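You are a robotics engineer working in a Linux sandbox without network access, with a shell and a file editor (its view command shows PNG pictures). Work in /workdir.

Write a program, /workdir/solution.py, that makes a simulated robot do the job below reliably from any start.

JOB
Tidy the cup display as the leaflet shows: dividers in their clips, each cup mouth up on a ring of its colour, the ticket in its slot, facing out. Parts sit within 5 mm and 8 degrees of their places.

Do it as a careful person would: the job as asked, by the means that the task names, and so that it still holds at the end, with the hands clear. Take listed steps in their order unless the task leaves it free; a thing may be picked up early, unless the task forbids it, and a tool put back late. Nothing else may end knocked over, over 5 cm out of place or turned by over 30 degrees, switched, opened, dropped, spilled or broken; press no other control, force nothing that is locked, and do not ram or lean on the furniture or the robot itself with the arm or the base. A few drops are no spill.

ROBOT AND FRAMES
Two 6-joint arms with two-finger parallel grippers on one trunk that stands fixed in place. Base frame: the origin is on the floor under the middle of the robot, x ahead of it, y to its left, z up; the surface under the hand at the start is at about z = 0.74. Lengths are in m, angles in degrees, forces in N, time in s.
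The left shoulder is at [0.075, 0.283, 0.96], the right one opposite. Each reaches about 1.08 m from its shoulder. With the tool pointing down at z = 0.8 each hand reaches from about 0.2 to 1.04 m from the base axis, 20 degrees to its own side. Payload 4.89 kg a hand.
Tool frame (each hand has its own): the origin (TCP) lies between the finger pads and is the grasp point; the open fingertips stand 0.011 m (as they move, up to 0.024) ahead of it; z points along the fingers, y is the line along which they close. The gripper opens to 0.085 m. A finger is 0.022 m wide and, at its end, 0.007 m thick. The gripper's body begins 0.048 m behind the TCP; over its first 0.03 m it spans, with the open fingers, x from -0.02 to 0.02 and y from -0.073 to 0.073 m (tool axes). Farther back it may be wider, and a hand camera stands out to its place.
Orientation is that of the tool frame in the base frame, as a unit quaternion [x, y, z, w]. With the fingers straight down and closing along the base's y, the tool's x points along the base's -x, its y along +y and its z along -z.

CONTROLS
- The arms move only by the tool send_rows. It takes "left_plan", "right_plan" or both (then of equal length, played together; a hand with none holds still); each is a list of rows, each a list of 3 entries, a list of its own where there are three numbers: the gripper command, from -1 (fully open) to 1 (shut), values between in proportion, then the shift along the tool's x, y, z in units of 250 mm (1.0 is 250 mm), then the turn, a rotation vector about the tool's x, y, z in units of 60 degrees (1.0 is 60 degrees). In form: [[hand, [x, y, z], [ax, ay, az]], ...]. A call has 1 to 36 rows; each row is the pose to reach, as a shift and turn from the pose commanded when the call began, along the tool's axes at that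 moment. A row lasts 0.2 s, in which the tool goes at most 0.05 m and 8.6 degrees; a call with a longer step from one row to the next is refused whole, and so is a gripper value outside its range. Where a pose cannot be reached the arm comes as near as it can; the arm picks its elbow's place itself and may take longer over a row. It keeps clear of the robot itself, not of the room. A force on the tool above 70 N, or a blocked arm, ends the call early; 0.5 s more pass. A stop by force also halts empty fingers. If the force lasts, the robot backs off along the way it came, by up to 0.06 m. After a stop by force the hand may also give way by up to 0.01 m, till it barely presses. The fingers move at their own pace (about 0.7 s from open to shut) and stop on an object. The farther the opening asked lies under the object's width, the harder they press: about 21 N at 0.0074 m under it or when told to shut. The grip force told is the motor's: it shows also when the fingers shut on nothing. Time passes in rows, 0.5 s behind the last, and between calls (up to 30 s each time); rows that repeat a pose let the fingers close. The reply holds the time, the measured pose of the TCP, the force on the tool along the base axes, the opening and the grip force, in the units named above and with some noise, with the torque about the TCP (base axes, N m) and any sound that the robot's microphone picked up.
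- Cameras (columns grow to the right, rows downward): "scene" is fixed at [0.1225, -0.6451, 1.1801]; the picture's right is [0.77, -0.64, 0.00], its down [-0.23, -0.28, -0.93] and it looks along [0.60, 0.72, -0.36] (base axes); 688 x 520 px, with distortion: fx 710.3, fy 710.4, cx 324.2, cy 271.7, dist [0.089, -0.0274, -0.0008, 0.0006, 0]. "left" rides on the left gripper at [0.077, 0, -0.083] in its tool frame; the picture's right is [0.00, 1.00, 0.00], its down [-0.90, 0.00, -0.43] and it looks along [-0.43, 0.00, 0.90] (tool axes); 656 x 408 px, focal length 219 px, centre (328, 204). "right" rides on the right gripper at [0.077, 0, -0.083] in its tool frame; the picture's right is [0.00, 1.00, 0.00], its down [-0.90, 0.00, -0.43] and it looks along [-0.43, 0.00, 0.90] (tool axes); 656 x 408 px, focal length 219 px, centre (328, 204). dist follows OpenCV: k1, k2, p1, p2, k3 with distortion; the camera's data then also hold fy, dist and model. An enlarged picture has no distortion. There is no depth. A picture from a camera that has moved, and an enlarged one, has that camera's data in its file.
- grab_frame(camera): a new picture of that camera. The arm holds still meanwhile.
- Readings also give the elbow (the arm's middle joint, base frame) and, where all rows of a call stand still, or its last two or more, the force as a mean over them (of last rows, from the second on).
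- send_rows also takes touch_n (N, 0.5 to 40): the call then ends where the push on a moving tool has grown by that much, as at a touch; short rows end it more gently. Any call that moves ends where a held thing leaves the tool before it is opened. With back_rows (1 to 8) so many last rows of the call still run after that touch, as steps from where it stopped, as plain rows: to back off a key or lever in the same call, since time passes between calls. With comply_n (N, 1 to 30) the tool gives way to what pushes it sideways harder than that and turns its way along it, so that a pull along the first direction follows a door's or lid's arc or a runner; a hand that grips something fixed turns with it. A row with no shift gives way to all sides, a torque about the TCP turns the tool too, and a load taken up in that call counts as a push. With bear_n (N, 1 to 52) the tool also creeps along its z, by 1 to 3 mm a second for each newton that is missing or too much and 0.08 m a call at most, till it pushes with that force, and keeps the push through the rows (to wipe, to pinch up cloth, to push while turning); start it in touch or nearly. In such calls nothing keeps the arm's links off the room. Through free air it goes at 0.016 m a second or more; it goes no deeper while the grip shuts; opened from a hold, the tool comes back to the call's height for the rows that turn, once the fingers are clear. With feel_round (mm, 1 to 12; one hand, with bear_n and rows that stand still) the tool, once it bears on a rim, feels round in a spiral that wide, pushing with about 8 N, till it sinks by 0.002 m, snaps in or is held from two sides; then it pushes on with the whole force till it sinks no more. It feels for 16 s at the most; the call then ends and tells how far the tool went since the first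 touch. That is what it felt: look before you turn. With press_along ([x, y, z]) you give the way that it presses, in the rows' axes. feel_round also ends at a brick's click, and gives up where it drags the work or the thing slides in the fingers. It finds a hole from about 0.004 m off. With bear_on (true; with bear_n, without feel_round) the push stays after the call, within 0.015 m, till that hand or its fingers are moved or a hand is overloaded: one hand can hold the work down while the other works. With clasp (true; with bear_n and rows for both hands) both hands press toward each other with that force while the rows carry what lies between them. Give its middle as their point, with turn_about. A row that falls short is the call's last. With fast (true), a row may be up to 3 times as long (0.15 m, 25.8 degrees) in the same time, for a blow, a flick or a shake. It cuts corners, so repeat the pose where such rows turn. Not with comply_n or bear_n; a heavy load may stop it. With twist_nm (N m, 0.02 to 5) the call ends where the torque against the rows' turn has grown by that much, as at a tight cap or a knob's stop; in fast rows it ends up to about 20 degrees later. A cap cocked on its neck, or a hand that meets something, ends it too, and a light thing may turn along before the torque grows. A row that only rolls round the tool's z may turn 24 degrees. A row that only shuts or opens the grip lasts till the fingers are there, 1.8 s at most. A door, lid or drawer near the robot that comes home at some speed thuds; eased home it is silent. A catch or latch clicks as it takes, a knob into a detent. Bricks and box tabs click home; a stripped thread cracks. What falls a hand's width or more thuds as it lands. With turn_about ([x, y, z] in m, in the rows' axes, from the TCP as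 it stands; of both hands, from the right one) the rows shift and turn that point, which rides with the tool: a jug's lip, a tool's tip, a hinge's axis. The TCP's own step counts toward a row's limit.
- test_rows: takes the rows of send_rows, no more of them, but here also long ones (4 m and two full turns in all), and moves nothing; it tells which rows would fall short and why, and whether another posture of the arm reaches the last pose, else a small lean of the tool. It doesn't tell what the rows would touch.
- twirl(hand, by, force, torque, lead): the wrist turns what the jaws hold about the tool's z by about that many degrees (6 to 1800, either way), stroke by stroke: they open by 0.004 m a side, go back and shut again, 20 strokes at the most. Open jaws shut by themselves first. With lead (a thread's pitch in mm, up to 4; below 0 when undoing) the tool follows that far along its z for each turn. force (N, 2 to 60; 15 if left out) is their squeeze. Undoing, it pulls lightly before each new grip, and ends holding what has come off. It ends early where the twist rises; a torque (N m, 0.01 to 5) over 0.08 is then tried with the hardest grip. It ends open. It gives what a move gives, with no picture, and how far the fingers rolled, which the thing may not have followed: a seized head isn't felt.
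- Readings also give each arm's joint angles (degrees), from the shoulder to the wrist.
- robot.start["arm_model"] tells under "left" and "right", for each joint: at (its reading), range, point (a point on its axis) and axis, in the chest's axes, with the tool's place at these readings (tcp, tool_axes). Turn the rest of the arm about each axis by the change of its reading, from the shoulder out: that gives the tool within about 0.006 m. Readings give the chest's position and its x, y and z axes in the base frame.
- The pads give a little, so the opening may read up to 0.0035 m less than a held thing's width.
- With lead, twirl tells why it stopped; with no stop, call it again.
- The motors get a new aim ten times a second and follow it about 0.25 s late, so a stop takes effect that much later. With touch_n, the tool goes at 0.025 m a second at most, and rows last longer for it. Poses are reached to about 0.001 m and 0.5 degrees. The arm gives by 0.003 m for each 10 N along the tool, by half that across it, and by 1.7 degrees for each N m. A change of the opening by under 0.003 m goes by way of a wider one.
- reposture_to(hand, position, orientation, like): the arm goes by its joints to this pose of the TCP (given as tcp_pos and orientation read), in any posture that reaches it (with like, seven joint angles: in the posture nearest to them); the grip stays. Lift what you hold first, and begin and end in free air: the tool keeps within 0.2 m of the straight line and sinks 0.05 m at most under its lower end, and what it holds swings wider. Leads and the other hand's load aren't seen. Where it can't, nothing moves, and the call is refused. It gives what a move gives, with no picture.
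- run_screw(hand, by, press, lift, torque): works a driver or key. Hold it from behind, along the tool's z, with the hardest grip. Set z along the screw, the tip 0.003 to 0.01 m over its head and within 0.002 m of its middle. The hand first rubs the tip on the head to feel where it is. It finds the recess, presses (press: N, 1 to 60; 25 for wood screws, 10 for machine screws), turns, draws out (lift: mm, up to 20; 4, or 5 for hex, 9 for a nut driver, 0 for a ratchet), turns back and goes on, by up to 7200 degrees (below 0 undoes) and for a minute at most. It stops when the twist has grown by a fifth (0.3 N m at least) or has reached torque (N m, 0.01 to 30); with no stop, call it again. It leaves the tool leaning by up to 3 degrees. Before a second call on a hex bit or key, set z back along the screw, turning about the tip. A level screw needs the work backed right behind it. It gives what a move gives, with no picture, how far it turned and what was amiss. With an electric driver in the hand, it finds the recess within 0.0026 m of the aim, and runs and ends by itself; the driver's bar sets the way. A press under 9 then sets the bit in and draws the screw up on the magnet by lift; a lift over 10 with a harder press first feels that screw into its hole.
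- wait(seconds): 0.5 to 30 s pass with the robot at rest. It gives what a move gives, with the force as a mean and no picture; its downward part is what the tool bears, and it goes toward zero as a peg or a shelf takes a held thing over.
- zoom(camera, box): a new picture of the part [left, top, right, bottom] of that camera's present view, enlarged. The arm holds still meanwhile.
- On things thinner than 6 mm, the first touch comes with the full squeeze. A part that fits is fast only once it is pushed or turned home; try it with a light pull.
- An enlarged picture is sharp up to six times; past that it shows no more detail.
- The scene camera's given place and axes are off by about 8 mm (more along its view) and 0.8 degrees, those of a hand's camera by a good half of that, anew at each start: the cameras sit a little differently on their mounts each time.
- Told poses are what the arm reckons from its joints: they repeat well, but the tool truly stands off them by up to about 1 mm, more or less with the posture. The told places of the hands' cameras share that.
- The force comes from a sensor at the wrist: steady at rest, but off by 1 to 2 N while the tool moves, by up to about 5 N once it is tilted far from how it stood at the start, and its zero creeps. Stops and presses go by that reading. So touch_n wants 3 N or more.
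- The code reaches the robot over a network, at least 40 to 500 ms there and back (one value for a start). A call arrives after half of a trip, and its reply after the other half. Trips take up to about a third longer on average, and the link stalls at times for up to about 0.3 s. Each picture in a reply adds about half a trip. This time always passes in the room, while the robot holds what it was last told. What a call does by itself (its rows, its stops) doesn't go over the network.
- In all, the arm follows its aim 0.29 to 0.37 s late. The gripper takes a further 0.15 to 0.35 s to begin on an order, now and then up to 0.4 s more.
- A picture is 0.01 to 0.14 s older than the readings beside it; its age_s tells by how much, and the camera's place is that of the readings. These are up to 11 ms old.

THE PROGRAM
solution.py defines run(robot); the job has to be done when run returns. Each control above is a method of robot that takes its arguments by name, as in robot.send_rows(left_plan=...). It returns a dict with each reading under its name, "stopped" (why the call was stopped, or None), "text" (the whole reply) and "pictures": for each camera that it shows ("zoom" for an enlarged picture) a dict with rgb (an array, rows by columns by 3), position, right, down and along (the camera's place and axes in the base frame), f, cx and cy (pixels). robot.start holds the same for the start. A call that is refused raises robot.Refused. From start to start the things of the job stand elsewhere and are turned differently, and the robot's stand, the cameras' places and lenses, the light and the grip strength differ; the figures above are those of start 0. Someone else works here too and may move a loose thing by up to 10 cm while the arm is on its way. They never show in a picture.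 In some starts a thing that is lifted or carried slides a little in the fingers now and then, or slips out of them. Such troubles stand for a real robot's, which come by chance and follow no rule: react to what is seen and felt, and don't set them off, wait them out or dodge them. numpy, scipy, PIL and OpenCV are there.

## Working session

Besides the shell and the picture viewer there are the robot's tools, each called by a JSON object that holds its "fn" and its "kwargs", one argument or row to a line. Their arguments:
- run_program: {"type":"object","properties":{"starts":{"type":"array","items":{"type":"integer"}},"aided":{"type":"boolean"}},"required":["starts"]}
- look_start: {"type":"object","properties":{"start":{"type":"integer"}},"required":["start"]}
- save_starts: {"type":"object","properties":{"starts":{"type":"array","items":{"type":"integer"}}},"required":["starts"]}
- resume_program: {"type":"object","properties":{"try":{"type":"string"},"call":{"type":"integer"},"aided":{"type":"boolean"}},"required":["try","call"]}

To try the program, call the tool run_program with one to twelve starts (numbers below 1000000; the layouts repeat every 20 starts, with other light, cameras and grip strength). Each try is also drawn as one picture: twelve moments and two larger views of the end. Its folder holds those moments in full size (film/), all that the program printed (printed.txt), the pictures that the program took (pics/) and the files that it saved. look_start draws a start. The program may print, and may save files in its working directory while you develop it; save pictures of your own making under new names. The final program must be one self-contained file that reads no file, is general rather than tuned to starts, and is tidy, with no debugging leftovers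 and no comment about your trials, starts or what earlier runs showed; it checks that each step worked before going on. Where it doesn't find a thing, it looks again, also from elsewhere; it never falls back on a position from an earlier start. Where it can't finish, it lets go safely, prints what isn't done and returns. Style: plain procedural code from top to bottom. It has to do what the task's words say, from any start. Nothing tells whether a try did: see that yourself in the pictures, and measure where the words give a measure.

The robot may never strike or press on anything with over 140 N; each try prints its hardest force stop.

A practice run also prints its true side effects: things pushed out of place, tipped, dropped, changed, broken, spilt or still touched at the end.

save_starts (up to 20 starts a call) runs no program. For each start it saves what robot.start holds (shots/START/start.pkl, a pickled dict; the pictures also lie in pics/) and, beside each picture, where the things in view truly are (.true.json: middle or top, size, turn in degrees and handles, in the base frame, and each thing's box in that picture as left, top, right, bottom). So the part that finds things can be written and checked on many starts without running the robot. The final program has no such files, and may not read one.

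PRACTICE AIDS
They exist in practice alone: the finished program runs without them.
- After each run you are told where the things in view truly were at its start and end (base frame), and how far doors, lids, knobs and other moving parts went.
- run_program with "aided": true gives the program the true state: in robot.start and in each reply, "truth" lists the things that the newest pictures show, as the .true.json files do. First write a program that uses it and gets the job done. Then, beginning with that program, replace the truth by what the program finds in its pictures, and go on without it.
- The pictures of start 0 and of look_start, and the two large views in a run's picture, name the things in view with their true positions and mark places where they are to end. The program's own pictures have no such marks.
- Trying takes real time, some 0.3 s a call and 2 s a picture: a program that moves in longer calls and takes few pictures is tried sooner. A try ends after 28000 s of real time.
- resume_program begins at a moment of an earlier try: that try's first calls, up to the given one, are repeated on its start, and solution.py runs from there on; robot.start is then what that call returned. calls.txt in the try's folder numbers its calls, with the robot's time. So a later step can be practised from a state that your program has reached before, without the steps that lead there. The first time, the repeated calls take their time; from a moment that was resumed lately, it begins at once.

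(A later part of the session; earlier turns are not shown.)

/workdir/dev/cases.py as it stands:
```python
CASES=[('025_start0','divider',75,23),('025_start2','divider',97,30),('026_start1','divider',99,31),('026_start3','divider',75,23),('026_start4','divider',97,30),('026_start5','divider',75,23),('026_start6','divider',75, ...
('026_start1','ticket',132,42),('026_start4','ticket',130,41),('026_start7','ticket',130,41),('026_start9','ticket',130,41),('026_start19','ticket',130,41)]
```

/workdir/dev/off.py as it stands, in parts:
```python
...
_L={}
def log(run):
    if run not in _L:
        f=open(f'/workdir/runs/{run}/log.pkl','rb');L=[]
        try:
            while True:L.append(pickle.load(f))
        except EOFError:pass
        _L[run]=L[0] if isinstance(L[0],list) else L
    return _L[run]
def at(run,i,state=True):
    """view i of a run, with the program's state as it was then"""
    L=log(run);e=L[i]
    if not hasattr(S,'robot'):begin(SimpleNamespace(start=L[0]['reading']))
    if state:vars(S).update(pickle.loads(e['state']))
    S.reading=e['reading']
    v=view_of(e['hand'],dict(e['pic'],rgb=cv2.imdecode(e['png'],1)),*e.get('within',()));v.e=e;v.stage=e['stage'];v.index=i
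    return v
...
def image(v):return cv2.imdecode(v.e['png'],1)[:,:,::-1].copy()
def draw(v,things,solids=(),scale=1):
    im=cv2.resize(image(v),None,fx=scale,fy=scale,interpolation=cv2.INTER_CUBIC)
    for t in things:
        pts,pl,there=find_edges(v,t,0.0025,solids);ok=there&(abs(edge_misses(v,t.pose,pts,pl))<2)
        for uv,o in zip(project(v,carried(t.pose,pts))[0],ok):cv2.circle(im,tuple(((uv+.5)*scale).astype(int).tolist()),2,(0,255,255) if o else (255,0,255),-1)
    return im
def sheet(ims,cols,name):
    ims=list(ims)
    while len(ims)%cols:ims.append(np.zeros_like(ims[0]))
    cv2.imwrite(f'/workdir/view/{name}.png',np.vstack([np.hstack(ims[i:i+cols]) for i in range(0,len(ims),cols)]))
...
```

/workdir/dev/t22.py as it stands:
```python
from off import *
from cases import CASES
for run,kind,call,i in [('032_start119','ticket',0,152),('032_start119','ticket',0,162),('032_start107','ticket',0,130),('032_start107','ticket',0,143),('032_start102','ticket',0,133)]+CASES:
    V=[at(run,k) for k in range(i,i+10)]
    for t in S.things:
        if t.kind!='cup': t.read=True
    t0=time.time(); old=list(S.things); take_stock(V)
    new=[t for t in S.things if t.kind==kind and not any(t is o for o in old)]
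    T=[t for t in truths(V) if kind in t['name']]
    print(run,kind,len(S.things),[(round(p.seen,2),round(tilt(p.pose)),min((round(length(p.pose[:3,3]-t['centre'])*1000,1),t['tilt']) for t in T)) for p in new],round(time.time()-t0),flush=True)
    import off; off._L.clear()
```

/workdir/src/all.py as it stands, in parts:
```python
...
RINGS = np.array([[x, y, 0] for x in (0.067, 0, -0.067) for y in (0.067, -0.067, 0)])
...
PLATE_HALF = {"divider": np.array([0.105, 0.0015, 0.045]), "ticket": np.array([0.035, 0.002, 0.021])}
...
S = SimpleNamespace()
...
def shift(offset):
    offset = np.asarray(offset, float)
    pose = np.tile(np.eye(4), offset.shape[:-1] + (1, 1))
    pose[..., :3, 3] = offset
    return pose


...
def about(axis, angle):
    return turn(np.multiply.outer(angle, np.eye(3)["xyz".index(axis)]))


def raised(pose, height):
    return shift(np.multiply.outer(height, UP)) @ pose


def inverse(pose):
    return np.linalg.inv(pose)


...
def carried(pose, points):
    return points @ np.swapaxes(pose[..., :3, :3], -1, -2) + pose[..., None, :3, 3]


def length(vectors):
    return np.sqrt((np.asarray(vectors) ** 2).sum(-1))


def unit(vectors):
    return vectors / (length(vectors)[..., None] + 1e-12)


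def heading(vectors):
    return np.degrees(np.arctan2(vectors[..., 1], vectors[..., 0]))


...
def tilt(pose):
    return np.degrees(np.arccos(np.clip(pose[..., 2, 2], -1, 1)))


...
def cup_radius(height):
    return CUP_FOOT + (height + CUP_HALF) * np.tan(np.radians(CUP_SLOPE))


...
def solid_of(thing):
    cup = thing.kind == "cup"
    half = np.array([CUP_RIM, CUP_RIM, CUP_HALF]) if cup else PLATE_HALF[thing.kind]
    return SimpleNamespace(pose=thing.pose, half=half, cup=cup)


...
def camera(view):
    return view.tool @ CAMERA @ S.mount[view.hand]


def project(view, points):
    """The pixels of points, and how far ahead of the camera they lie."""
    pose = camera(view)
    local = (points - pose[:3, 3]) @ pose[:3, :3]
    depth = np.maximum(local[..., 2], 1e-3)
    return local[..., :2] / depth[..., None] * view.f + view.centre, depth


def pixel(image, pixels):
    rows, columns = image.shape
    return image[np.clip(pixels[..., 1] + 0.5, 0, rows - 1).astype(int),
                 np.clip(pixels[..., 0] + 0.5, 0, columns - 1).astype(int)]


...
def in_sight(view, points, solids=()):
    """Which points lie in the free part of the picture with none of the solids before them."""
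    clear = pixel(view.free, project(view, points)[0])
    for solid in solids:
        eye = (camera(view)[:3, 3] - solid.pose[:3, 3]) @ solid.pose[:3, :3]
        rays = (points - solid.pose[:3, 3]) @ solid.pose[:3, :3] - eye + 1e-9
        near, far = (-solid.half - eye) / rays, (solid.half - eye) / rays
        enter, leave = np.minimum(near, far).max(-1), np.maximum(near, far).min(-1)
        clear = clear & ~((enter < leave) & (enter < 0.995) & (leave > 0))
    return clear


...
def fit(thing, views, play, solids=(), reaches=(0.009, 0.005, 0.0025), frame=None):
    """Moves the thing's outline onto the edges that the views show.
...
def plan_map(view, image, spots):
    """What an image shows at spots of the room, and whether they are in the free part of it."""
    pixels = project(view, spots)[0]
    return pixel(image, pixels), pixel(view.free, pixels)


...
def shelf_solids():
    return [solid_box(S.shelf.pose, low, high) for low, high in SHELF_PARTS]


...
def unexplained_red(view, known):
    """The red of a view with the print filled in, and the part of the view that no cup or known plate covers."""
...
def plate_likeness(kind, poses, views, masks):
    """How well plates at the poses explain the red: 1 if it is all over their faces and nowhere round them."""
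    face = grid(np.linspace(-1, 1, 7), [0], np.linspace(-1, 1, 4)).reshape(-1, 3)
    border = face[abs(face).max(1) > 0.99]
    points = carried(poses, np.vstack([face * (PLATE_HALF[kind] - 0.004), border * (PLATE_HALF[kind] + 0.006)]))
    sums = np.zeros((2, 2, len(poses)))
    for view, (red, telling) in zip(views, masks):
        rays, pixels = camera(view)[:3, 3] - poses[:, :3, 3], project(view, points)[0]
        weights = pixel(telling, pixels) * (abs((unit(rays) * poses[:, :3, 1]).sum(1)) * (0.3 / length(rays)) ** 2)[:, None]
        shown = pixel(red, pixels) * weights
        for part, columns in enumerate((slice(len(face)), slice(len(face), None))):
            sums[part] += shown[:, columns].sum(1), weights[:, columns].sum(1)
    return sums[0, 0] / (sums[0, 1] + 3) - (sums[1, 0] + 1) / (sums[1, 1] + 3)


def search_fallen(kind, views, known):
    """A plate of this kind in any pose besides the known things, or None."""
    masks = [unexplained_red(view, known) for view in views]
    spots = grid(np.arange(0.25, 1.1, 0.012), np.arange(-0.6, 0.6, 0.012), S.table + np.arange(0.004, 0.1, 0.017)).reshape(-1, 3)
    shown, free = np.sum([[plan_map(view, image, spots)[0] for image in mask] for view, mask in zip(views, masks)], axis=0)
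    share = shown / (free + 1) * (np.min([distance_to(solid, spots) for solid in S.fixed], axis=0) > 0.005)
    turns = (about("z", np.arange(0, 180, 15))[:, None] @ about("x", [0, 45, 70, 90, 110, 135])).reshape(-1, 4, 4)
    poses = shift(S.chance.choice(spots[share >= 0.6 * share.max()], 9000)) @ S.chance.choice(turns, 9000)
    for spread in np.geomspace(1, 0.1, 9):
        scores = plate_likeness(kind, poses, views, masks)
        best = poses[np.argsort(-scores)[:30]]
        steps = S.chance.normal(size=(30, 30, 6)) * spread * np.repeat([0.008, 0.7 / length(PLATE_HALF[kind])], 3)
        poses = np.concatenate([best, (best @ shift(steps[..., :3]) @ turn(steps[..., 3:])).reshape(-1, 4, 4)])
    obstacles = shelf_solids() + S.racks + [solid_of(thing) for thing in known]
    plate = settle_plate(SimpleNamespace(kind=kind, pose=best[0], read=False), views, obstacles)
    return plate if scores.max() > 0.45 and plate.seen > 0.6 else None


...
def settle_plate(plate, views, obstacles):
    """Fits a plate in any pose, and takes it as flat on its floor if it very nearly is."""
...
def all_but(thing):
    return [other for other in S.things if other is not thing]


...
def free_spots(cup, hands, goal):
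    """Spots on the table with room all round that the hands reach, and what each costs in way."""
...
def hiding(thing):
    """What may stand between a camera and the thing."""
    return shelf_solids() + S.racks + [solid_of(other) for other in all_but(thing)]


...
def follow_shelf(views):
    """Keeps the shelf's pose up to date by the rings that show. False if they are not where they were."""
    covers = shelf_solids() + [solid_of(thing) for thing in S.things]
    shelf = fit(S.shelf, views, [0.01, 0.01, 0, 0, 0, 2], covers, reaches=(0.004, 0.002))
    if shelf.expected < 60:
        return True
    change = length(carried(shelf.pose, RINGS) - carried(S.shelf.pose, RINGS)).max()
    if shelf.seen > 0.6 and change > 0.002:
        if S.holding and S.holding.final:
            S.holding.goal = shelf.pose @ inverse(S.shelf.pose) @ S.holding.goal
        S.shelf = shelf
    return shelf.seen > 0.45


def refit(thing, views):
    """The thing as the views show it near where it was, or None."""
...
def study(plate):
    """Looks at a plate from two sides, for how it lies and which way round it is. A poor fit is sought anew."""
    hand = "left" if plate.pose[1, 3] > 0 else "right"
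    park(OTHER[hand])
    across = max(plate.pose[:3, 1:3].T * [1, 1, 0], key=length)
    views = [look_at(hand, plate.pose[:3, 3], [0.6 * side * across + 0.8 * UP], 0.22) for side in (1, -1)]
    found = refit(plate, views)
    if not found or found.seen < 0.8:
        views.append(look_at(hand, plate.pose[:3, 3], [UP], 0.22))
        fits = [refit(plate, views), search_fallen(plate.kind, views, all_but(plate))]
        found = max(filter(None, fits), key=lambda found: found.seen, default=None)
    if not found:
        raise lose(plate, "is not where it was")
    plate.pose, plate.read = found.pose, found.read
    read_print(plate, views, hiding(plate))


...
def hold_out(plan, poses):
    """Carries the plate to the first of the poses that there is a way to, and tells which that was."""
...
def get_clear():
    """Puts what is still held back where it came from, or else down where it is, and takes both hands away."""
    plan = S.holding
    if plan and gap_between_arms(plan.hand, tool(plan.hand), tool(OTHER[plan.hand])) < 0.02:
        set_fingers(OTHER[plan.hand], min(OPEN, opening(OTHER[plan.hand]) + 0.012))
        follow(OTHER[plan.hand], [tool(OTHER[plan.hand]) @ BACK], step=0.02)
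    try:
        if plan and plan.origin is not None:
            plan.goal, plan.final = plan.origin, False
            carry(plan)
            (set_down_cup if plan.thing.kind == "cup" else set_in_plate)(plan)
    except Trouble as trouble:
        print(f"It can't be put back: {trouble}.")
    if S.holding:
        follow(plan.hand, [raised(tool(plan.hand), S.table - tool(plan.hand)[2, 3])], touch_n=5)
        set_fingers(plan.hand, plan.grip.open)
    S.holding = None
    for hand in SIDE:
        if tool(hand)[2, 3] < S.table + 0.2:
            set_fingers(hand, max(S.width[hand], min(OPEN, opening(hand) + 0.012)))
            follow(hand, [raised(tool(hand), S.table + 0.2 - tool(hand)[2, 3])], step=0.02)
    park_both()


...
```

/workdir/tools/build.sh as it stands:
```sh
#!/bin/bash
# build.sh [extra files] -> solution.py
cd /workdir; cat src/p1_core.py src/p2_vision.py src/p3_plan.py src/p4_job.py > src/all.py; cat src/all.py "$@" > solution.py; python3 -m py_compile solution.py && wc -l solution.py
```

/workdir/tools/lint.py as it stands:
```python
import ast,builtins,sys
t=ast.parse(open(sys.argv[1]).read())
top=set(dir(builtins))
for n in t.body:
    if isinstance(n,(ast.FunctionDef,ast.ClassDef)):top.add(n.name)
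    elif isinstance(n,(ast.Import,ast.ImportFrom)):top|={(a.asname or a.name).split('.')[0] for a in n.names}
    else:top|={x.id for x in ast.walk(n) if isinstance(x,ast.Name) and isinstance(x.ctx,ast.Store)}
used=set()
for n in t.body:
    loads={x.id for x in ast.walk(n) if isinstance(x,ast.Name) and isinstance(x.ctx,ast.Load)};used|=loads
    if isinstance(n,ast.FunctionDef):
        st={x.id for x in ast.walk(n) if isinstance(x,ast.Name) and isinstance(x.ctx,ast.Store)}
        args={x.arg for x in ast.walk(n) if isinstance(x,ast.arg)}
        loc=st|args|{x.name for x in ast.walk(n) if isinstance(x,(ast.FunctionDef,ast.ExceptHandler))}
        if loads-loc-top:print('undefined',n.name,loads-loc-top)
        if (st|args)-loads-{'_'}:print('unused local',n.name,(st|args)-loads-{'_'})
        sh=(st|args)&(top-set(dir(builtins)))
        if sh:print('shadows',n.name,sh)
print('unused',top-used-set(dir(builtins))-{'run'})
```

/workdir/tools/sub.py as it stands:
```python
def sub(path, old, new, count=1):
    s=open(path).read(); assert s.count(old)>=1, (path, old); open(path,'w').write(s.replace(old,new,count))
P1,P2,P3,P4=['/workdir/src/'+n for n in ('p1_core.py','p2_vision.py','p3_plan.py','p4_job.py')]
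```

View /workdir/view/a.png

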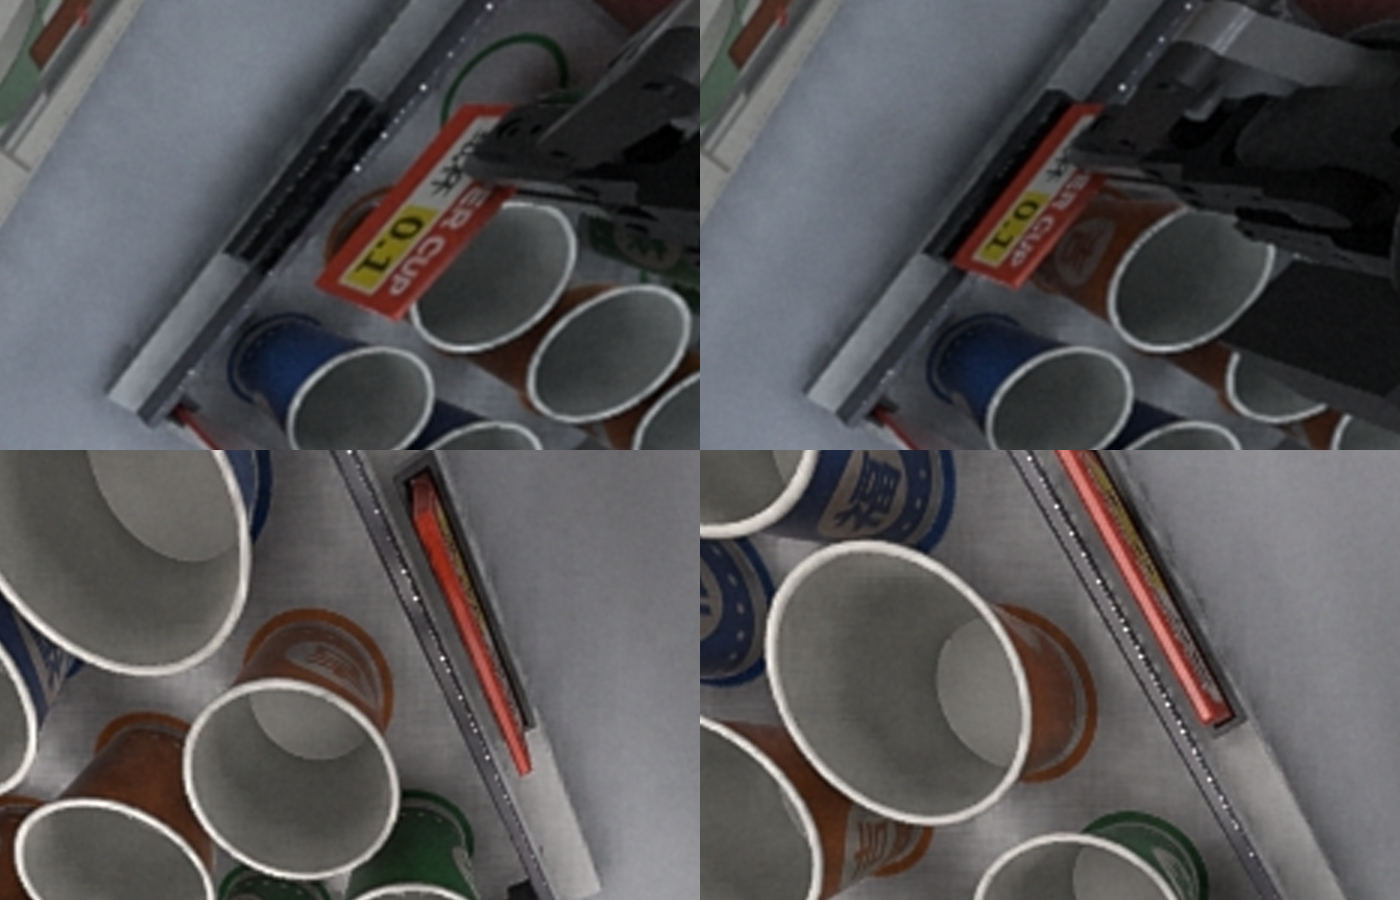

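```bash
cd /workdir && cp -r src src_033 && cat > /tmp/e.py <<'EOF'
import sys; sys.path.insert(0,'/workdir/tools')
from sub import *
sub(P2,'''        clear = clear & ~((enter < leave) & (enter < 0.995) & (leave > 0))
''','''        hidden = (enter < leave) & (enter < 0.995) & (leave > 0)
        if solid.cup:
            inside = eye + np.linspace(enter[hidden], np.minimum(leave[hidden], 1), 9)[..., None] * rays[hidden]
            hidden[hidden] = (length(inside[..., :2]) < cup_radius(inside[..., 2]) + 0.003).any(0)
        clear = clear & ~hidden
''')
EOF
python3 /tmp/e.py; tools/build.sh; cd dev; cat > t26.py <<'EOF'
from off import *
import off
def both(V):
    covers = shelf_solids() + [solid_of(thing) for thing in S.things]
    out=[]
    for reaches in ((0.004,0.002),(0.012,0.007,0.004,0.002)):
        s = fit(S.shelf, V, [0.01, 0.01, 0, 0, 0, 2], covers, reaches=reaches)
        out.append(f"{s.expected:3d} {s.seen:.2f} {length(carried(s.pose, RINGS) - carried(S.shelf.pose, RINGS)).max()*1000:4.1f}")
    return ' | '.join(out)
for run in sys.argv[1:]:
    L=log(run); st=[e['stage'] for e in L]
    ks=[k for k in range(len(L)-1) if st[k]==st[k+1]=='see_held_plate' and L[k]['hand']!=L[k+1]['hand'] and L[k+1]['call']==L[k]['call']+1]
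    for k in ks[-3:] if run[:3]!='033' else ks[:3]+ks[-2:]:
        V=[at(run,k),at(run,k+1)]; print(run,k,'plate',both(V))
    ks=[k for k in range(len(L)) if st[k]=='carry']
    for k in ks[-4:]:
        V=[at(run,k)]; print(run,k,'cup',both(V))
    if st[-1]=='inspect_shelf':
        V=[at(run,k) for k in (-3,-2,-1)]; print(run,'inspect',both(V))
    off._L.clear()
EOF
python3 t26.py 033_start119 032_start100 032_start102 032_start104 032_start107
```

```text
1945 solution.py
033_start119 30 plate  56 0.93  4.3 |  58 0.93  4.3
033_start119 32 plate  39 0.95  4.2 |  40 0.95  4.2
033_start119 34 plate  38 0.92  4.2 |  39 0.92  4.2
033_start119 83 plate  87 0.20 10.9 |  68 0.82 11.1
033_start119 110 plate 394 0.14  1.3 | 354 0.47 11.1
033_start119 79 cup  89 0.25  6.1 | 129 0.51 11.2
033_start119 80 cup  38 0.18  3.5 |  51 0.33 21.8
033_start119 108 cup 210 0.18  4.1 | 206 0.51 11.4
033_start119 109 cup 147 0.18  5.5 | 152 0.24  9.5
032_start100 32 plate 729 1.00  0.4 | 729 1.00  0.4
032_start100 176 plate  63 0.98  0.4 |  63 0.98  0.4
032_start100 178 plate  45 1.00  0.6 |  44 1.00  0.6
032_start100 147 cup 114 0.98  0.3 | 113 0.99  0.3
032_start100 151 cup   0 0.00  0.0 |   0 0.00  0.0
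032_start100 155 cup   0 0.00  0.0 |   0 0.00  0.0
032_start100 158 cup  60 1.00  0.4 |  60 1.00  0.4
032_start100 inspect 115 0.93  0.6 | 114 0.95  0.6
032_start102 266 plate  57 0.95  0.7 |  57 0.95  0.7
032_start102 268 plate  59 0.92  1.0 |  59 0.92  1.0
032_start102 270 plate  59 0.93  0.8 |  59 0.93  0.8
032_start102 125 cup   3 0.20  3.0 |   2 0.13  2.0
032_start102 128 cup  55 0.98  0.4 |  55 0.98  0.4
032_start102 146 cup   0 0.00  0.0 |   0 0.00  0.0
032_start102 147 cup  45 0.76  2.7 |  45 0.76  2.7
032_start102 inspect 123 0.98  0.5 | 122 0.98  0.6
032_start104 32 plate 709 1.00  0.2 | 709 1.00  0.2
032_start104 240 plate  50 1.00  0.8 |  50 1.00  0.8
032_start104 242 plate  34 1.00  0.3 |  34 1.00  0.3
032_start104 215 cup   0 0.00  0.0 |   0 0.00  0.0
032_start104 218 cup  62 1.00  0.5 |  62 1.00  0.5
032_start104 236 cup   0 0.00  0.0 |   0 0.00  0.0
032_start104 237 cup  22 1.00  0.4 |  22 1.00  0.4
032_start104 inspect 123 0.95  0.4 | 123 0.94  0.4
032_start107 42 plate 742 1.00  0.1 | 742 1.00  0.1
032_start107 160 plate  46 1.00  0.3 |  44 1.00  0.3
032_start107 162 plate  25 1.00  0.4 |  25 1.00  0.4
032_start107 122 cup   4 0.13 13.2 |   5 0.07  5.7
032_start107 125 cup  64 0.98  0.4 |  64 0.98  0.4
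032_start107 156 cup   0 0.00  0.0 |   0 0.00  0.0
032_start107 157 cup  11 0.73  0.6 |  11 0.73  0.7
032_start107 inspect 139 0.94  0.2 | 139 0.94  0.2
```

```bash
cd /workdir && cat > /tmp/e.py <<'EOF'
import sys; sys.path.insert(0,'/workdir/tools')
from sub import *
sub(P4,'''    """Keeps the shelf's pose up to date by the rings that show. False if they are not where they were."""
    covers = shelf_solids() + [solid_of(thing) for thing in S.things]
    shelf = fit(S.shelf, views, [0.01, 0.01, 0, 0, 0, 2], covers, reaches=(0.004, 0.002))
    if shelf.expected < 60:
        return True
    change = length(carried(shelf.pose, RINGS) - carried(S.shelf.pose, RINGS)).max()
    if shelf.seen > 0.6 and change > 0.002:
        if S.holding and S.holding.final:
            S.holding.goal = shelf.pose @ inverse(S.shelf.pose) @ S.holding.goal
        S.shelf = shelf
    return shelf.seen > 0.45
''','''    """Keeps the shelf's pose up to date by the rings that show. False if they are not near where they were."""
    fits = [fit(S.shelf, views, [0.01, 0.01, 0, 0, 0, 2], hiding(None), reaches)
            for reaches in ((0.004, 0.002), (0.012, 0.007, 0.004, 0.002))]
    shelf = max(fits, key=lambda shelf: shelf.seen)
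    change = length(carried(shelf.pose, RINGS) - carried(S.shelf.pose, RINGS)).max()
    if change > 0.0015 and (shelf.seen - 0.65) * shelf.expected > 10:
        if S.holding and S.holding.final:
            S.holding.goal = shelf.pose @ inverse(S.shelf.pose) @ S.holding.goal
        S.shelf = shelf
        return True
    return fits[0].expected < 60 or fits[0].seen > 0.45
''')
sub(P4,'found.seen < 0.8:','found.seen < 0.9:')
sub(P4,'''    """Puts what is still held back where it came from, or else down where it is, and takes both hands away."""''',
'''    """Puts what is still held back where it came from, or else down on a free spot, and takes both hands away."""''')
sub(P4,'''            (set_down_cup if plan.thing.kind == "cup" else set_in_plate)(plan)
''','''            (set_down_cup if plan.thing.kind == "cup" else set_in_plate)(plan)
        elif plan:
            pose = plan.thing.pose
            spots = free_spots(plan.thing, [plan.hand], pose)[0]
            hold_out(plan, raised(spots, S.table + 0.15) @ shift(-pose[:3, 3]) @ pose)
''')
EOF
python3 /tmp/e.py; tools/build.sh; cd dev; cat > t27.py <<'EOF'
from off import *
V=[at('033_start119',10),at('033_start119',11)]
p=[t for t in S.things if t.kind=='ticket'][0]
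print(p.pose[:3,3],tilt(p.pose))
f=refit(p,V); print(f.seen,f.pose[:3,3],tilt(f.pose))
for k in range(4):
    f=search_fallen('ticket',V,all_but(p)); print(f and (f.seen,f.expected,f.pose[:3,3],tilt(f.pose),heading(f.pose[:3,0])))
true=shift([0.706,-0.036,0.789])@about('z',107)
t=settle_plate(SimpleNamespace(kind='ticket',pose=true,read=False),V,hiding(p)); print(t.seen,t.expected,t.pose[:3,3],tilt(t.pose))
masks=[unexplained_red(v,all_but(p)) for v in V]
print(plate_likeness('ticket',np.array([t.pose,p.pose]),V,masks))
ims=[]
for v in V:
    im=draw(v,[t],scale=3); u,w=(project(v,true[:3,3])[0]*3).astype(int); ims.append(np.pad(im,((200,200),(200,200),(0,0)))[w:w+400,u:u+400])
sheet(ims,2,'a')
EOF
python3 t27.py
```

```text
1949 solution.py
[ 0.69 -0.04  0.8 ] 63.4448057273788
0.7870370370370371 [ 0.694 -0.04   0.793] 37.81657065046208
None
None
(np.float64(0.6299212598425197), 127, array([ 0.704, -0.037,  0.796]), np.float64(163.1546383483912), np.float64(107.54173992817124))
None
0.9655172413793104 116 [ 0.705 -0.036  0.788] 0.6933390393096655
[0.82  0.493]
```

View /workdir/view/a.png

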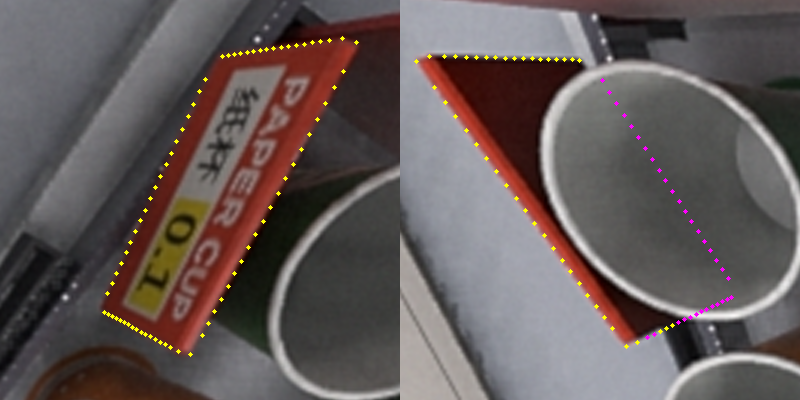

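```bash
cd /workdir && cat > /tmp/e.py <<'EOF'
import sys; sys.path.insert(0,'/workdir/tools')
from sub import *
sub(P2,'''def search_fallen(kind, views, known):
    """A plate of this kind in any pose besides the known things, or None."""''','''def search_fallen(kind, views, known, near=None):
    """A plate of this kind in any pose besides the known things, or None. It may be known to lie near a point."""''')
sub(P2,'''    shown, free = np.sum([[plan_map(view, image, spots)[0] for image in mask]''','''    if near is not None:
        spots = spots[length(spots - near) < 0.035]
    shown, free = np.sum([[plan_map(view, image, spots)[0] for image in mask]''')
sub(P4,'search_fallen(plate.kind, views, all_but(plate))','search_fallen(plate.kind, views, all_but(plate), plate.pose[:3, 3])')
EOF
python3 /tmp/e.py; tools/build.sh; cd dev; sed -i "s/all_but(p)); print(f and/all_but(p),p.pose[:3,3]); print(f and/" t27.py; python3 t27.py
```

```text
1951 solution.py
[ 0.69 -0.04  0.8 ] 63.4448057273788
0.7870370370370371 [ 0.694 -0.04   0.793] 37.81657065046208
None
None
None
None
0.9655172413793104 116 [ 0.705 -0.036  0.788] 0.6933390393096655
[0.82  0.493]
```

```bash
cd /workdir/dev; cat > t28.py <<'EOF'
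from off import *
V=[at('033_start119',10),at('033_start119',11)]
p=[t for t in S.things if t.kind=='ticket'][0]
masks=[unexplained_red(v,all_but(p)) for v in V]
sp=A.settle_plate
def spy(pl,*a):
    r=sp(pl,*a); print('  best',plate_likeness('ticket',pl.pose[None],V,masks),pl.pose[:3,3],tilt(pl.pose),heading(pl.pose[:3,0]),'->',r.seen); G.append(pl); return r
A.settle_plate=spy; G=[]
for k in range(4): search_fallen('ticket',V,all_but(p),p.pose[:3,3])
ims=[]
for v,(red,tel) in zip(V,masks):
    im=image(v); im[~tel]//=3; im[red]=(0,0,255); im=cv2.resize(im,None,fx=3,fy=3)
    for g in G:
        c=project(v,carried(g.pose,np.array([[1,0,1],[1,0,-1],[-1,0,-1],[-1,0,1]])*PLATE_HALF['ticket']))[0]*3
        cv2.polylines(im,[np.int32(c)],True,(0,255,0))
    u,w=(project(v,p.pose[:3,3])[0]*3).astype(int); ims.append(np.pad(im,((300,300),(300,300),(0,0)))[w:w+600,u:u+600])
sheet(ims,2,'a')
EOF
python3 t28.py
```

```text
  best [0.875] [ 0.703 -0.039  0.794] 140.80150250452093 110.19003366115761 -> 0.59375
  best [0.877] [ 0.701 -0.04   0.792] 139.0846915158239 108.01008952961364 -> 0.4881889763779528
  best [0.872] [ 0.702 -0.039  0.794] 134.60641820039072 98.47398800080099 -> 0.390625
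  best [0.872] [ 0.699 -0.039  0.789] 138.79402811750518 104.46050776975328 -> 0.36363636363636365
```

View /workdir/view/a.png

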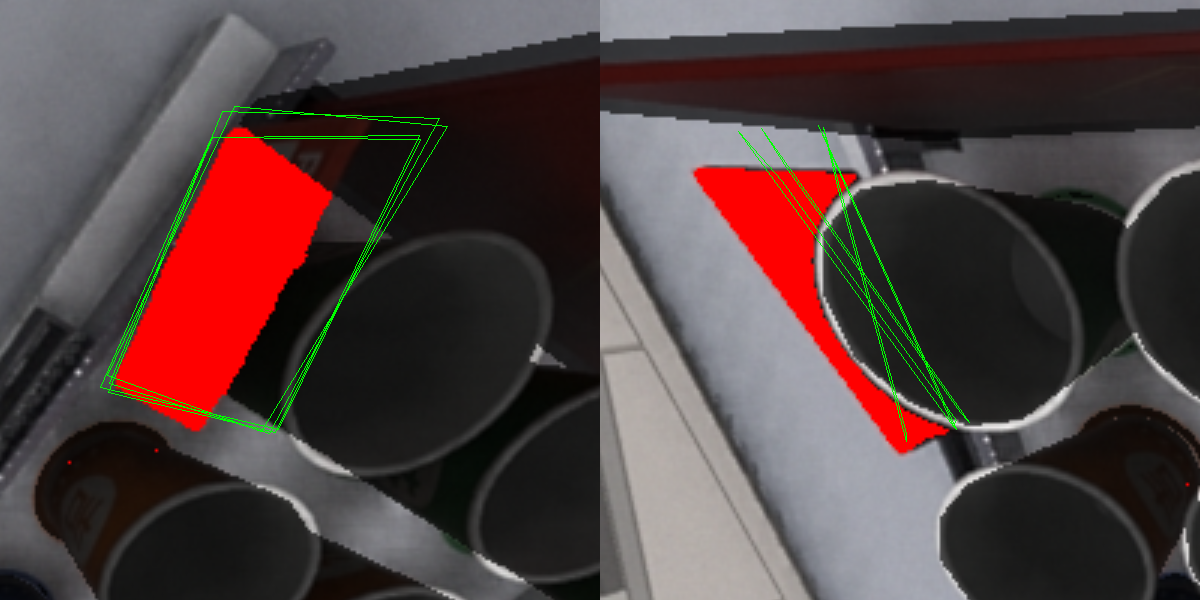

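```bash
cd /workdir && cat > /tmp/e.py <<'EOF'
import sys; sys.path.insert(0,'/workdir/tools')
from sub import *
sub(P2,'''    points = carried(poses, np.vstack([face * (PLATE_HALF[kind] - 0.004), border * (PLATE_HALF[kind] + 0.006)]))
    sums = np.zeros((2, 2, len(poses)))
    for view, (red, telling) in zip(views, masks):
        rays, pixels = camera(view)[:3, 3] - poses[:, :3, 3], project(view, points)[0]
        weights = pixel(telling, pixels) * (abs((unit(rays) * poses[:, :3, 1]).sum(1)) * (0.3 / length(rays)) ** 2)[:, None]
        shown = pixel(red, pixels) * weights
        for part, columns in enumerate((slice(len(face)), slice(len(face), None))):
            sums[part] += shown[:, columns].sum(1), weights[:, columns].sum(1)
''','''    along = np.cross(np.trunc(border), [0, 1, 0])
    sums = np.zeros((2, 2, len(poses)))
    for view, (red, telling) in zip(views, masks):
        eye = np.einsum("ni,nij->nj", camera(view)[:3, 3] - poses[:, :3, 3], poses[:, :3, :3])
        outward = unit(np.cross(eye[:, None] * np.sign(eye[:, None, 1:2]), along))
        parts = (face * (PLATE_HALF[kind] - 0.004), abs(unit(eye)[:, 1])), (border * PLATE_HALF[kind] + 0.007 * outward, 0.7)
        for part, (points, weight) in enumerate(parts):
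            pixels = project(view, carried(poses, points))[0]
            sums[part] += np.array([pixel(red, pixels).sum(1), pixel(telling, pixels).sum(1)]) * weight * (0.3 / length(eye)) ** 2
''')
EOF
python3 /tmp/e.py; tools/build.sh; cd dev; python3 -c "
import numpy as np
o=np.array([1.,0,0]); a=np.cross(o,[0,1,0]); print(np.cross([0,1,0],a))"; python3 t27.py; python3 t22.py
```

```text
1952 solution.py
[1. 0. 0.]
[ 0.69 -0.04  0.8 ] 63.4448057273788
0.7870370370370371 [ 0.694 -0.04   0.793] 37.81657065046208
(np.float64(0.9655172413793104), 116, array([ 0.705, -0.036,  0.788]), np.float64(0.6611360418892327), np.float64(108.06767836341395))
(np.float64(0.9655172413793104), 116, array([ 0.705, -0.036,  0.788]), np.float64(0.6540059842067325), np.float64(108.05464280254144))
(np.float64(0.9655172413793104), 116, array([ 0.705, -0.036,  0.788]), np.float64(0.675809164306401), np.float64(108.05581368240722))
(np.float64(0.9655172413793104), 116, array([ 0.705, -0.036,  0.788]), np.float64(0.6575271244843287), np.float64(108.05595860408245))
0.9655172413793104 116 [ 0.705 -0.036  0.788] 0.6933390393096655
[0.821 0.366]
032_start119 ticket 12 [(np.float64(0.72), 49, (np.float64(15.9), 0))] 6
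032_start119 ticket 12 [(np.float64(0.81), 22, (np.float64(12.5), 0))] 6
032_start107 ticket 12 [(np.float64(0.97), 90, (np.float64(1.1), 90))] 6
032_start107 ticket 12 [(np.float64(0.98), 90, (np.float64(0.5), 90))] 6
032_start102 ticket 12 [(np.float64(0.92), 90, (np.float64(0.6), 90))] 6
025_start0 divider 12 [(np.float64(0.98), 90, (np.float64(0.6), 90))] 5
025_start2 divider 12 [(np.float64(0.93), 90, (np.float64(1.1), 90))] 6
026_start1 divider 12 [(np.float64(0.86), 72, (np.float64(0.7), 108))] 6
026_start3 divider 11 [(np.float64(0.93), 114, (np.float64(0.4), 67))] 8
026_start4 divider 12 [(np.float64(0.98), 91, (np.float64(0.8), 90))] 6
026_start5 divider 12 [(np.float64(0.91), 83, (np.float64(0.9), 84))] 6
026_start6 divider 12 [(np.float64(0.96), 4, (np.float64(1.2), 5))] 5
026_start7 divider 12 [(np.float64(0.87), 85, (np.float64(1.8), 97))] 5
026_start8 divider 12 [(np.float64(0.98), 110, (np.float64(0.4), 71))] 5
026_start9 divider 12 [(np.float64(0.93), 85, (np.float64(1.8), 85))] 7
026_start10 divider 12 [(np.float64(0.81), 86, (np.float64(0.5), 86))] 7
026_start19 divider 12 [(np.float64(0.99), 91, (np.float64(0.3), 90))] 5
026_start1 ticket 12 [(np.float64(0.94), 106, (np.float64(0.3), 76))] 6
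026_start4 ticket 12 [(np.float64(0.96), 70, (np.float64(1.3), 71))] 6
026_start7 ticket 12 [(np.float64(0.82), 2, (np.float64(2.6), 0))] 6
026_start9 ticket 12 [(np.float64(0.74), 90, (np.float64(1.0), 90))] 8
026_start19 ticket 12 [(np.float64(0.77), 90, (np.float64(0.5), 90))] 6
```

```bash
cd /workdir && python3 tools/lint.py src/all.py; awk 'length>120' src/all.py | wc -l; awk 'length>130' src/all.py | wc -l; awk 'length>130 {print FILENAME":"FNR": "length}' src/p*.py | tr '\n' ' '; which black ruff yapf autopep8; cd dev; timeout 500 python3 dry.py 2>&1 | tail -20 | cut -c1-200
```

```text
shadows gripper_balls {'x', 'z'}
shadows thing_balls {'x', 'y', 'z'}
shadows clearance {'solids'}
shadows in_sight {'solids'}
unused local shelf_outline {'eye', 'shelf'}
shadows find_edges {'solids'}
shadows fit {'solids', 'reaches'}
shadows find_leaflet {'x', 'y'}
shadows read_print {'x', 'y'}
shadows cup_likeness {'z'}
shadows settle_cup {'x', 'y', 'z'}
shadows edge_spots {'x', 'z'}
shadows table_views {'x', 'y'}
shadows find_shelf {'x', 'y'}
shadows follow_shelf {'reaches'}
shadows mark_off {'x', 'y'}
shadows places {'y'}
unused set()
51
20
src/p1_core.py:35: 138 src/p1_core.py:276: 144 src/p2_vision.py:279: 140 src/p2_vision.py:403: 131 src/p2_vision.py:491: 135 src/p3_plan.py:257: 138 src/p3_plan.py:292: 132 src/p3_plan.py:303: 151 src/p3_plan.py:310: 140 src/p3_plan.py:311: 142 src/p3_plan.py:321: 138 src/p3_plan.py:344: 142 src/p3_plan.py:373: 132 src/p3_plan.py:380: 135 src/p3_plan.py:391: 136 src/p3_plan.py:405: 141 src/p3_plan.py:406: 140 src/p4_job.py:178: 137 src/p4_job.py:379: 131 src/p4_job.py:533: 143 025_start0 divider TypeError('solids() takes from 0 to 1 positional arguments but 2 were given') place_plate>recover>pick_up>follow>send>send_rows [] 0
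025_start2 divider TypeError('solids() takes from 0 to 1 positional arguments but 2 were given') place_plate>recover>pick_up>follow>send>send_rows ['prop_up'] 1
026_start1 divider TypeError('solids() takes from 0 to 1 positional arguments but 2 were given') place_plate>recover>pick_up>follow>send>send_rows ['prop_up'] 3
026_start3 divider TypeError('solids() takes from 0 to 1 positional arguments but 2 were given') place_plate>recover>pick_up>follow>send>send_rows [] 0
026_start4 divider TypeError('solids() takes from 0 to 1 positional arguments but 2 were given') place_plate>recover>pick_up>follow>send>send_rows [] 0
026_start5 divider TypeError('solids() takes from 0 to 1 positional arguments but 2 were given') place_plate>recover>pick_up>follow>send>send_rows ['prop_up'] 6
026_start6 divider TypeError('solids() takes from 0 to 1 positional arguments but 2 were given') place_plate>take>bear>follow>send>send_rows ['take'] 0
026_start7 divider TypeError('solids() takes from 0 to 1 positional arguments but 2 were given') place_plate>recover>pick_up>follow>send>send_rows ['prop_up'] 7
026_start8 divider TypeError('solids() takes from 0 to 1 positional arguments but 2 were given') place_plate>recover>pick_up>follow>send>send_rows [] 0
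026_start9 divider TypeError('solids() takes from 0 to 1 positional arguments but 2 were given') place_plate>recover>pick_up>follow>send>send_rows [] 2
026_start10 divider TypeError('solids() takes from 0 to 1 positional arguments but 2 were given') place_plate>recover>pick_up>follow>send>send_rows ['prop_up'] 1
026_start19 divider TypeError('solids() takes from 0 to 1 positional arguments but 2 were given') place_plate>recover>pick_up>follow>send>send_rows [] 0
026_start1 ticket TypeError('solids() takes from 0 to 1 positional arguments but 2 were given') place_plate>recover>pick_up>follow>send>send_rows [] 0
026_start4 ticket TypeError('solids() takes from 0 to 1 positional arguments but 2 were given') place_plate>recover>pick_up>follow>send>send_rows [] 0
026_start7 ticket TypeError('solids() takes from 0 to 1 positional arguments but 2 were given') place_plate>recover>pick_up>follow>send>send_rows [] 0
026_start9 ticket TypeError('solids() takes from 0 to 1 positional arguments but 2 were given') place_plate>recover>make_room>move_cup>take>bear>follow>send>send_rows ['move_cup', 'take'] 1
026_start19 ticket TypeError('solids() takes from 0 to 1 positional arguments but 2 were given') place_plate>recover>make_room>move_cup>take>bear>follow>send>send_rows ['move_cup', 'take'] 1which: no black in (/usr/local/sbin:/usr/local/bin:/usr/sbin:/usr/bin:/sbin:/bin)
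which: no ruff in (/usr/local/sbin:/usr/local/bin:/usr/sbin:/usr/bin:/sbin:/bin)
which: no yapf in (/usr/local/sbin:/usr/local/bin:/usr/sbin:/usr/bin:/sbin:/bin)
which: no autopep8 in (/usr/local/sbin:/usr/local/bin:/usr/sbin:/usr/bin:/sbin:/bin)
```

```bash
cd /workdir && grep -n "solids(" dev/dry.py dev/mc.py; grep -n "solids(.*,.*)" src/p3_plan.py src/p4_job.py | cut -c1-170; awk 'length>120 {print FILENAME":"FNR": "$0}' src/p*.py
```

```text
dev/dry.py:15:        g=clearance(robot_balls(hand,poses,w),solids(*[t for t in S.things if t.kind!='cup' and t is getattr(S,'subject',None)],*held)).min()
dev/mc.py:26:            obs=[so for so in solids(cup)[1:] if so.half[2]!=0.006 or so.half[0]<0.1]
src/p3_plan.py:237:    room = np.min([distance_to(solid, spots) for solid in solids(cup)[1:]], axis=0)
src/p3_plan.py:391:    scores = ease(plan.hand, goals @ plan.hold, plan.grip.open, solids(plan.thing)) - 0.002 * abs(roll_of(plan.hand, goals @ plan.hold))
src/p3_plan.py:419:                       clearance(robot_balls(taker, picks @ BACK, grip.open), solids(plate))], axis=0)
src/p1_core.py:35:                *(([x, y - 0.006, 0], [x + 0.013, y + 0.006, z]) for x, z in ((-0.107, 0.016), (0.0935, 0.03)) for y in (CLIP_Y, -CLIP_Y))]
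src/p1_core.py:167:     arm = shift(ARM_BASE * [1, SIDE[hand], 1]) @ about("z", -swing) @ about("y", lift) @ shift(UPPER_ARM * UP) @ about("y", bend)
src/p1_core.py:276:     return gap_between(*(np.concatenate([placed(at, hull), arm_balls(arm, at)], -2) for arm, at in ((hand, poses), (OTHER[hand], other_poses))))
src/p2_vision.py:124:         normal *= np.sign(((project(view, carried(thing.pose, points + 1e-4 * out))[0] - pixels) * normal).sum(1))[:, None]
src/p2_vision.py:229:     darkness = sum(((shade + 1) * free).sum(1) for shade, free in shades) / (sum(free.sum(1) for _, free in shades) + 1e-9)
src/p2_vision.py:236:     amounts = [sum(plan_map(view, view.maps[colour] * view.free, spots)[0].sum(1) for view in views) for colour in CUP_COLOURS]
src/p2_vision.py:271:     prints = [cv2.GaussianBlur(view.maps["light"], (0, 0), 2) - cv2.GaussianBlur(view.maps["light"], (0, 0), 6) for view in views]
src/p2_vision.py:279:         shades, free = np.array([plan_map(view, image, carried(frame(values), sheet)) for view, image in zip(views, prints)]).swapaxes(0, 1)
src/p2_vision.py:319:                 obstacles + rack_under(plate) + [solid_of(other) for other in plates if other is not plate]) for plate in plates]
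src/p2_vision.py:354:         parts = (face * (PLATE_HALF[kind] - 0.004), abs(unit(eye)[:, 1])), (border * PLATE_HALF[kind] + 0.007 * outward, 0.7)
src/p2_vision.py:357:             sums[part] += np.array([pixel(red, pixels).sum(1), pixel(telling, pixels).sum(1)]) * weight * (0.3 / length(eye)) ** 2
src/p2_vision.py:364:     spots = grid(np.arange(0.25, 1.1, 0.012), np.arange(-0.6, 0.6, 0.012), S.table + np.arange(0.004, 0.1, 0.017)).reshape(-1, 3)
src/p2_vision.py:367:     shown, free = np.sum([[plan_map(view, image, spots)[0] for image in mask] for view, mask in zip(views, masks)], axis=0)
src/p2_vision.py:403:     points = carried(poses[:, None], grid(np.arange(-0.8 * x, 0.8 * x, 0.001), [y], height + np.array([-0.0015, 0, 0.0015]))[:, 0])
src/p2_vision.py:481:     scores = np.concatenate([cup_likeness(colour, poses[first:first + 4000], views) for first in range(0, len(poses) + 1, 4000)])
src/p2_vision.py:491:         fits = [settle_cup(SimpleNamespace(kind="cup", colour=colour, pose=pose), views, obstacles) for pose in (best, askew, flipped)]
src/p3_plan.py:12:     return [table] + S.fixed + S.racks + (shelf_solids() if S.shelf else []) + [solid_of(thing) for thing in all_but(left_out)]
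src/p3_plan.py:120:     """Brings the hand's camera to see the target from as near to one of the sides as it can. False if it can't at all."""
src/p3_plan.py:166:     return [SimpleNamespace(pose=about("z", roll) @ about("y", 90) @ about("z", flip) @ shift(-finger_tip(2 * CUP_HALF) * UP),
src/p3_plan.py:213:         picks = ease(hand, thing.pose @ holds, grip.open, obstacles) - grip.cost - S.setbacks * S.chance.random(len(holds))
src/p3_plan.py:223:             best = SimpleNamespace(score=scores.max(), thing=thing, hand=hand, grip=grip, hold=holds[pick], goal=goal, final=True)
src/p3_plan.py:257:     return plan or plan_aside(cup, [hand for hand in SIDE if ease_of_any([hand], spun(goal, 10), rim_grips(), cup).max() > -np.inf], goal)
src/p3_plan.py:272:         plan = best_transfer(cup, grips + end_grips(), lying, costs + 12 - ease_of_any(SIDE, lying, body_grips([46]), cup))
src/p3_plan.py:281:     """Frames along a plate's edges, z pointing inward and y out of its upper face, each with the way to the far edge."""
src/p3_plan.py:292:     return SimpleNamespace(pose=spot @ lower @ about("x", slant) @ shift([0, width / 2 - 0.0025, 0]) @ fingers, hold=spot @ fingers,
src/p3_plan.py:303:         grips += [edge_grip(plate, spot, across, slant, width, about("y", skew) @ shift(depth * UP) @ about("z", flip), cost + 6 * length(spot[:3, 3]))
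src/p3_plan.py:310:     return [edge_grip(plate, spot, across, 88.5, width, shift(-0.0011 * UP) @ about("z", flip), 20 * abs(spot[0, 3]) + 100 * (0.08 - width))
src/p3_plan.py:311:             for (spot, across), width, flip in product(edge_spots(plate, (0, -0.3, 0.3, -0.6, 0.6)), (0.08, 0.064), (0, 180)) if across < 0.1]
src/p3_plan.py:321:             grips.append(SimpleNamespace(pose=pose, hold=pose, hinge=spot, slant=0, cost=0.05 * abs(lean) - 150 * depth - 40 * across + 6,
src/p3_plan.py:344:             plans.append(SimpleNamespace(score=score, thing=plate, hand=hand, grip=grip, hold=grip.pose, origin=None, final=False, prop=None))
src/p3_plan.py:373:         plans += [plan_propped(plate, prop, 30) or plan_propped(plate, prop, 22) or plan_propped(plate, prop, 15) for prop in props]
src/p3_plan.py:380:     values = grid([0.46, 0.58], [-0.12, 0, 0.12], S.table + np.array([0.28, 0.38]), leans, leans, np.arange(0, 360, 30)).reshape(-1, 6)
src/p3_plan.py:388:     """Aims the plan at the goal that suits its hold best, and tells how well. Only a pinch near the top's middle will do."""
src/p3_plan.py:391:     scores = ease(plan.hand, goals @ plan.hold, plan.grip.open, solids(plan.thing)) - 0.002 * abs(roll_of(plan.hand, goals @ plan.hold))
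src/p3_plan.py:397:     """Ways for the other hand to take the held plate, by its top if it can, each with a pose for that. The best come first."""
src/p3_plan.py:405:     edges = [(np.eye(4), (0, -0.4, 0.4)), (about("y", 180), (0, -0.4, 0.4)), (about("y", 90) @ longer, [0]), (about("y", -90) @ longer, [0])]
src/p3_plan.py:406:     for grip, edge, flip in ((grip, edge, flip) for edge, shares in edges for grip in plate_grips(plate.kind, shares) for flip in (0, 180)):
src/p4_job.py:48:         spots = [(-0.3, 0.02, 0.25, 0), (-0.1, 0.03, 0.2, 0), (0.03, 0.2, 0.2, 60), (-0.15, 0.45, 0.28, 60), (0.1, 0.45, 0.33, 0)]
src/p4_job.py:104:         if wanted and plate.seen > 0.55 and all(length(plate.pose[:2, 3] - thing.pose[:2, 3]) > 0.02 for thing in S.things):
src/p4_job.py:136:     """Bounds the work by the leaflet and by where parts have been; whatever lies to either side is to be passed over."""
src/p4_job.py:178:     rings = [SimpleNamespace(kind="cup", colour=colour, spot=shift(ring + CUP_HALF * UP)) for ring, colour in zip(RINGS, S.ring_colours)]
src/p4_job.py:191:     return (abs(off[:3, 3]) < [0.0035, 0.005, 0.003]).all() and abs(off[2, 0]) < 0.05 and facing > np.cos(np.radians(7.5))
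src/p4_job.py:206:     return [cup for cup in S.things if cup.kind == "cup" and clearance(balls, [solid_of(cup)]) < 0.001 and not seated(cup)]
src/p4_job.py:379:         cups = [(distance_to(solid_of(thing), cup.pose[:3, 3]), cup) for cup in S.things if cup.kind == "cup" and cup is not thing]
src/p4_job.py:395:     found = fit(plate, views, [0.004, 0, 0.006, 0, 4, 0], hiding(plate), reaches=(0.014, 0.008, 0.004, 0.0025), frame=tool(hand))
src/p4_job.py:459:     """Looks at the plate from a little way back, then goes to it along the fingers' line. The other hand may hold it."""
src/p4_job.py:464:     found = fit_plate(plate, views, hiding(plate), [0.002, 0.002, 0.002, 3, 1, 1] if held else [0.0001, 0, 0.0001, 0, 0, 0])
src/p4_job.py:505:     arc = shift((plate.pose @ swung(grip, np.linspace(0, grip.slant, 8)[1:]) @ spot - tool(hand)[:, 3])[:, :3]) @ tool(hand)
src/p4_job.py:533:         guesses = [SimpleNamespace(kind=plate.kind, pose=tool(hand) @ about("y", angle) @ inverse(plan.hold)) for angle in (0, -8, 8, -16, 16)]
src/p4_job.py:534:         found = max((fit(guess, views, [0.004, 0.001, 0.006, 2, 5, 2], reaches=(0.014, 0.008, 0.004, 0.0025), frame=tool(hand))
src/p4_job.py:600:     """Makes the next move toward filling a place of the first of the steps. Stray cups are cleared away before all else."""
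```

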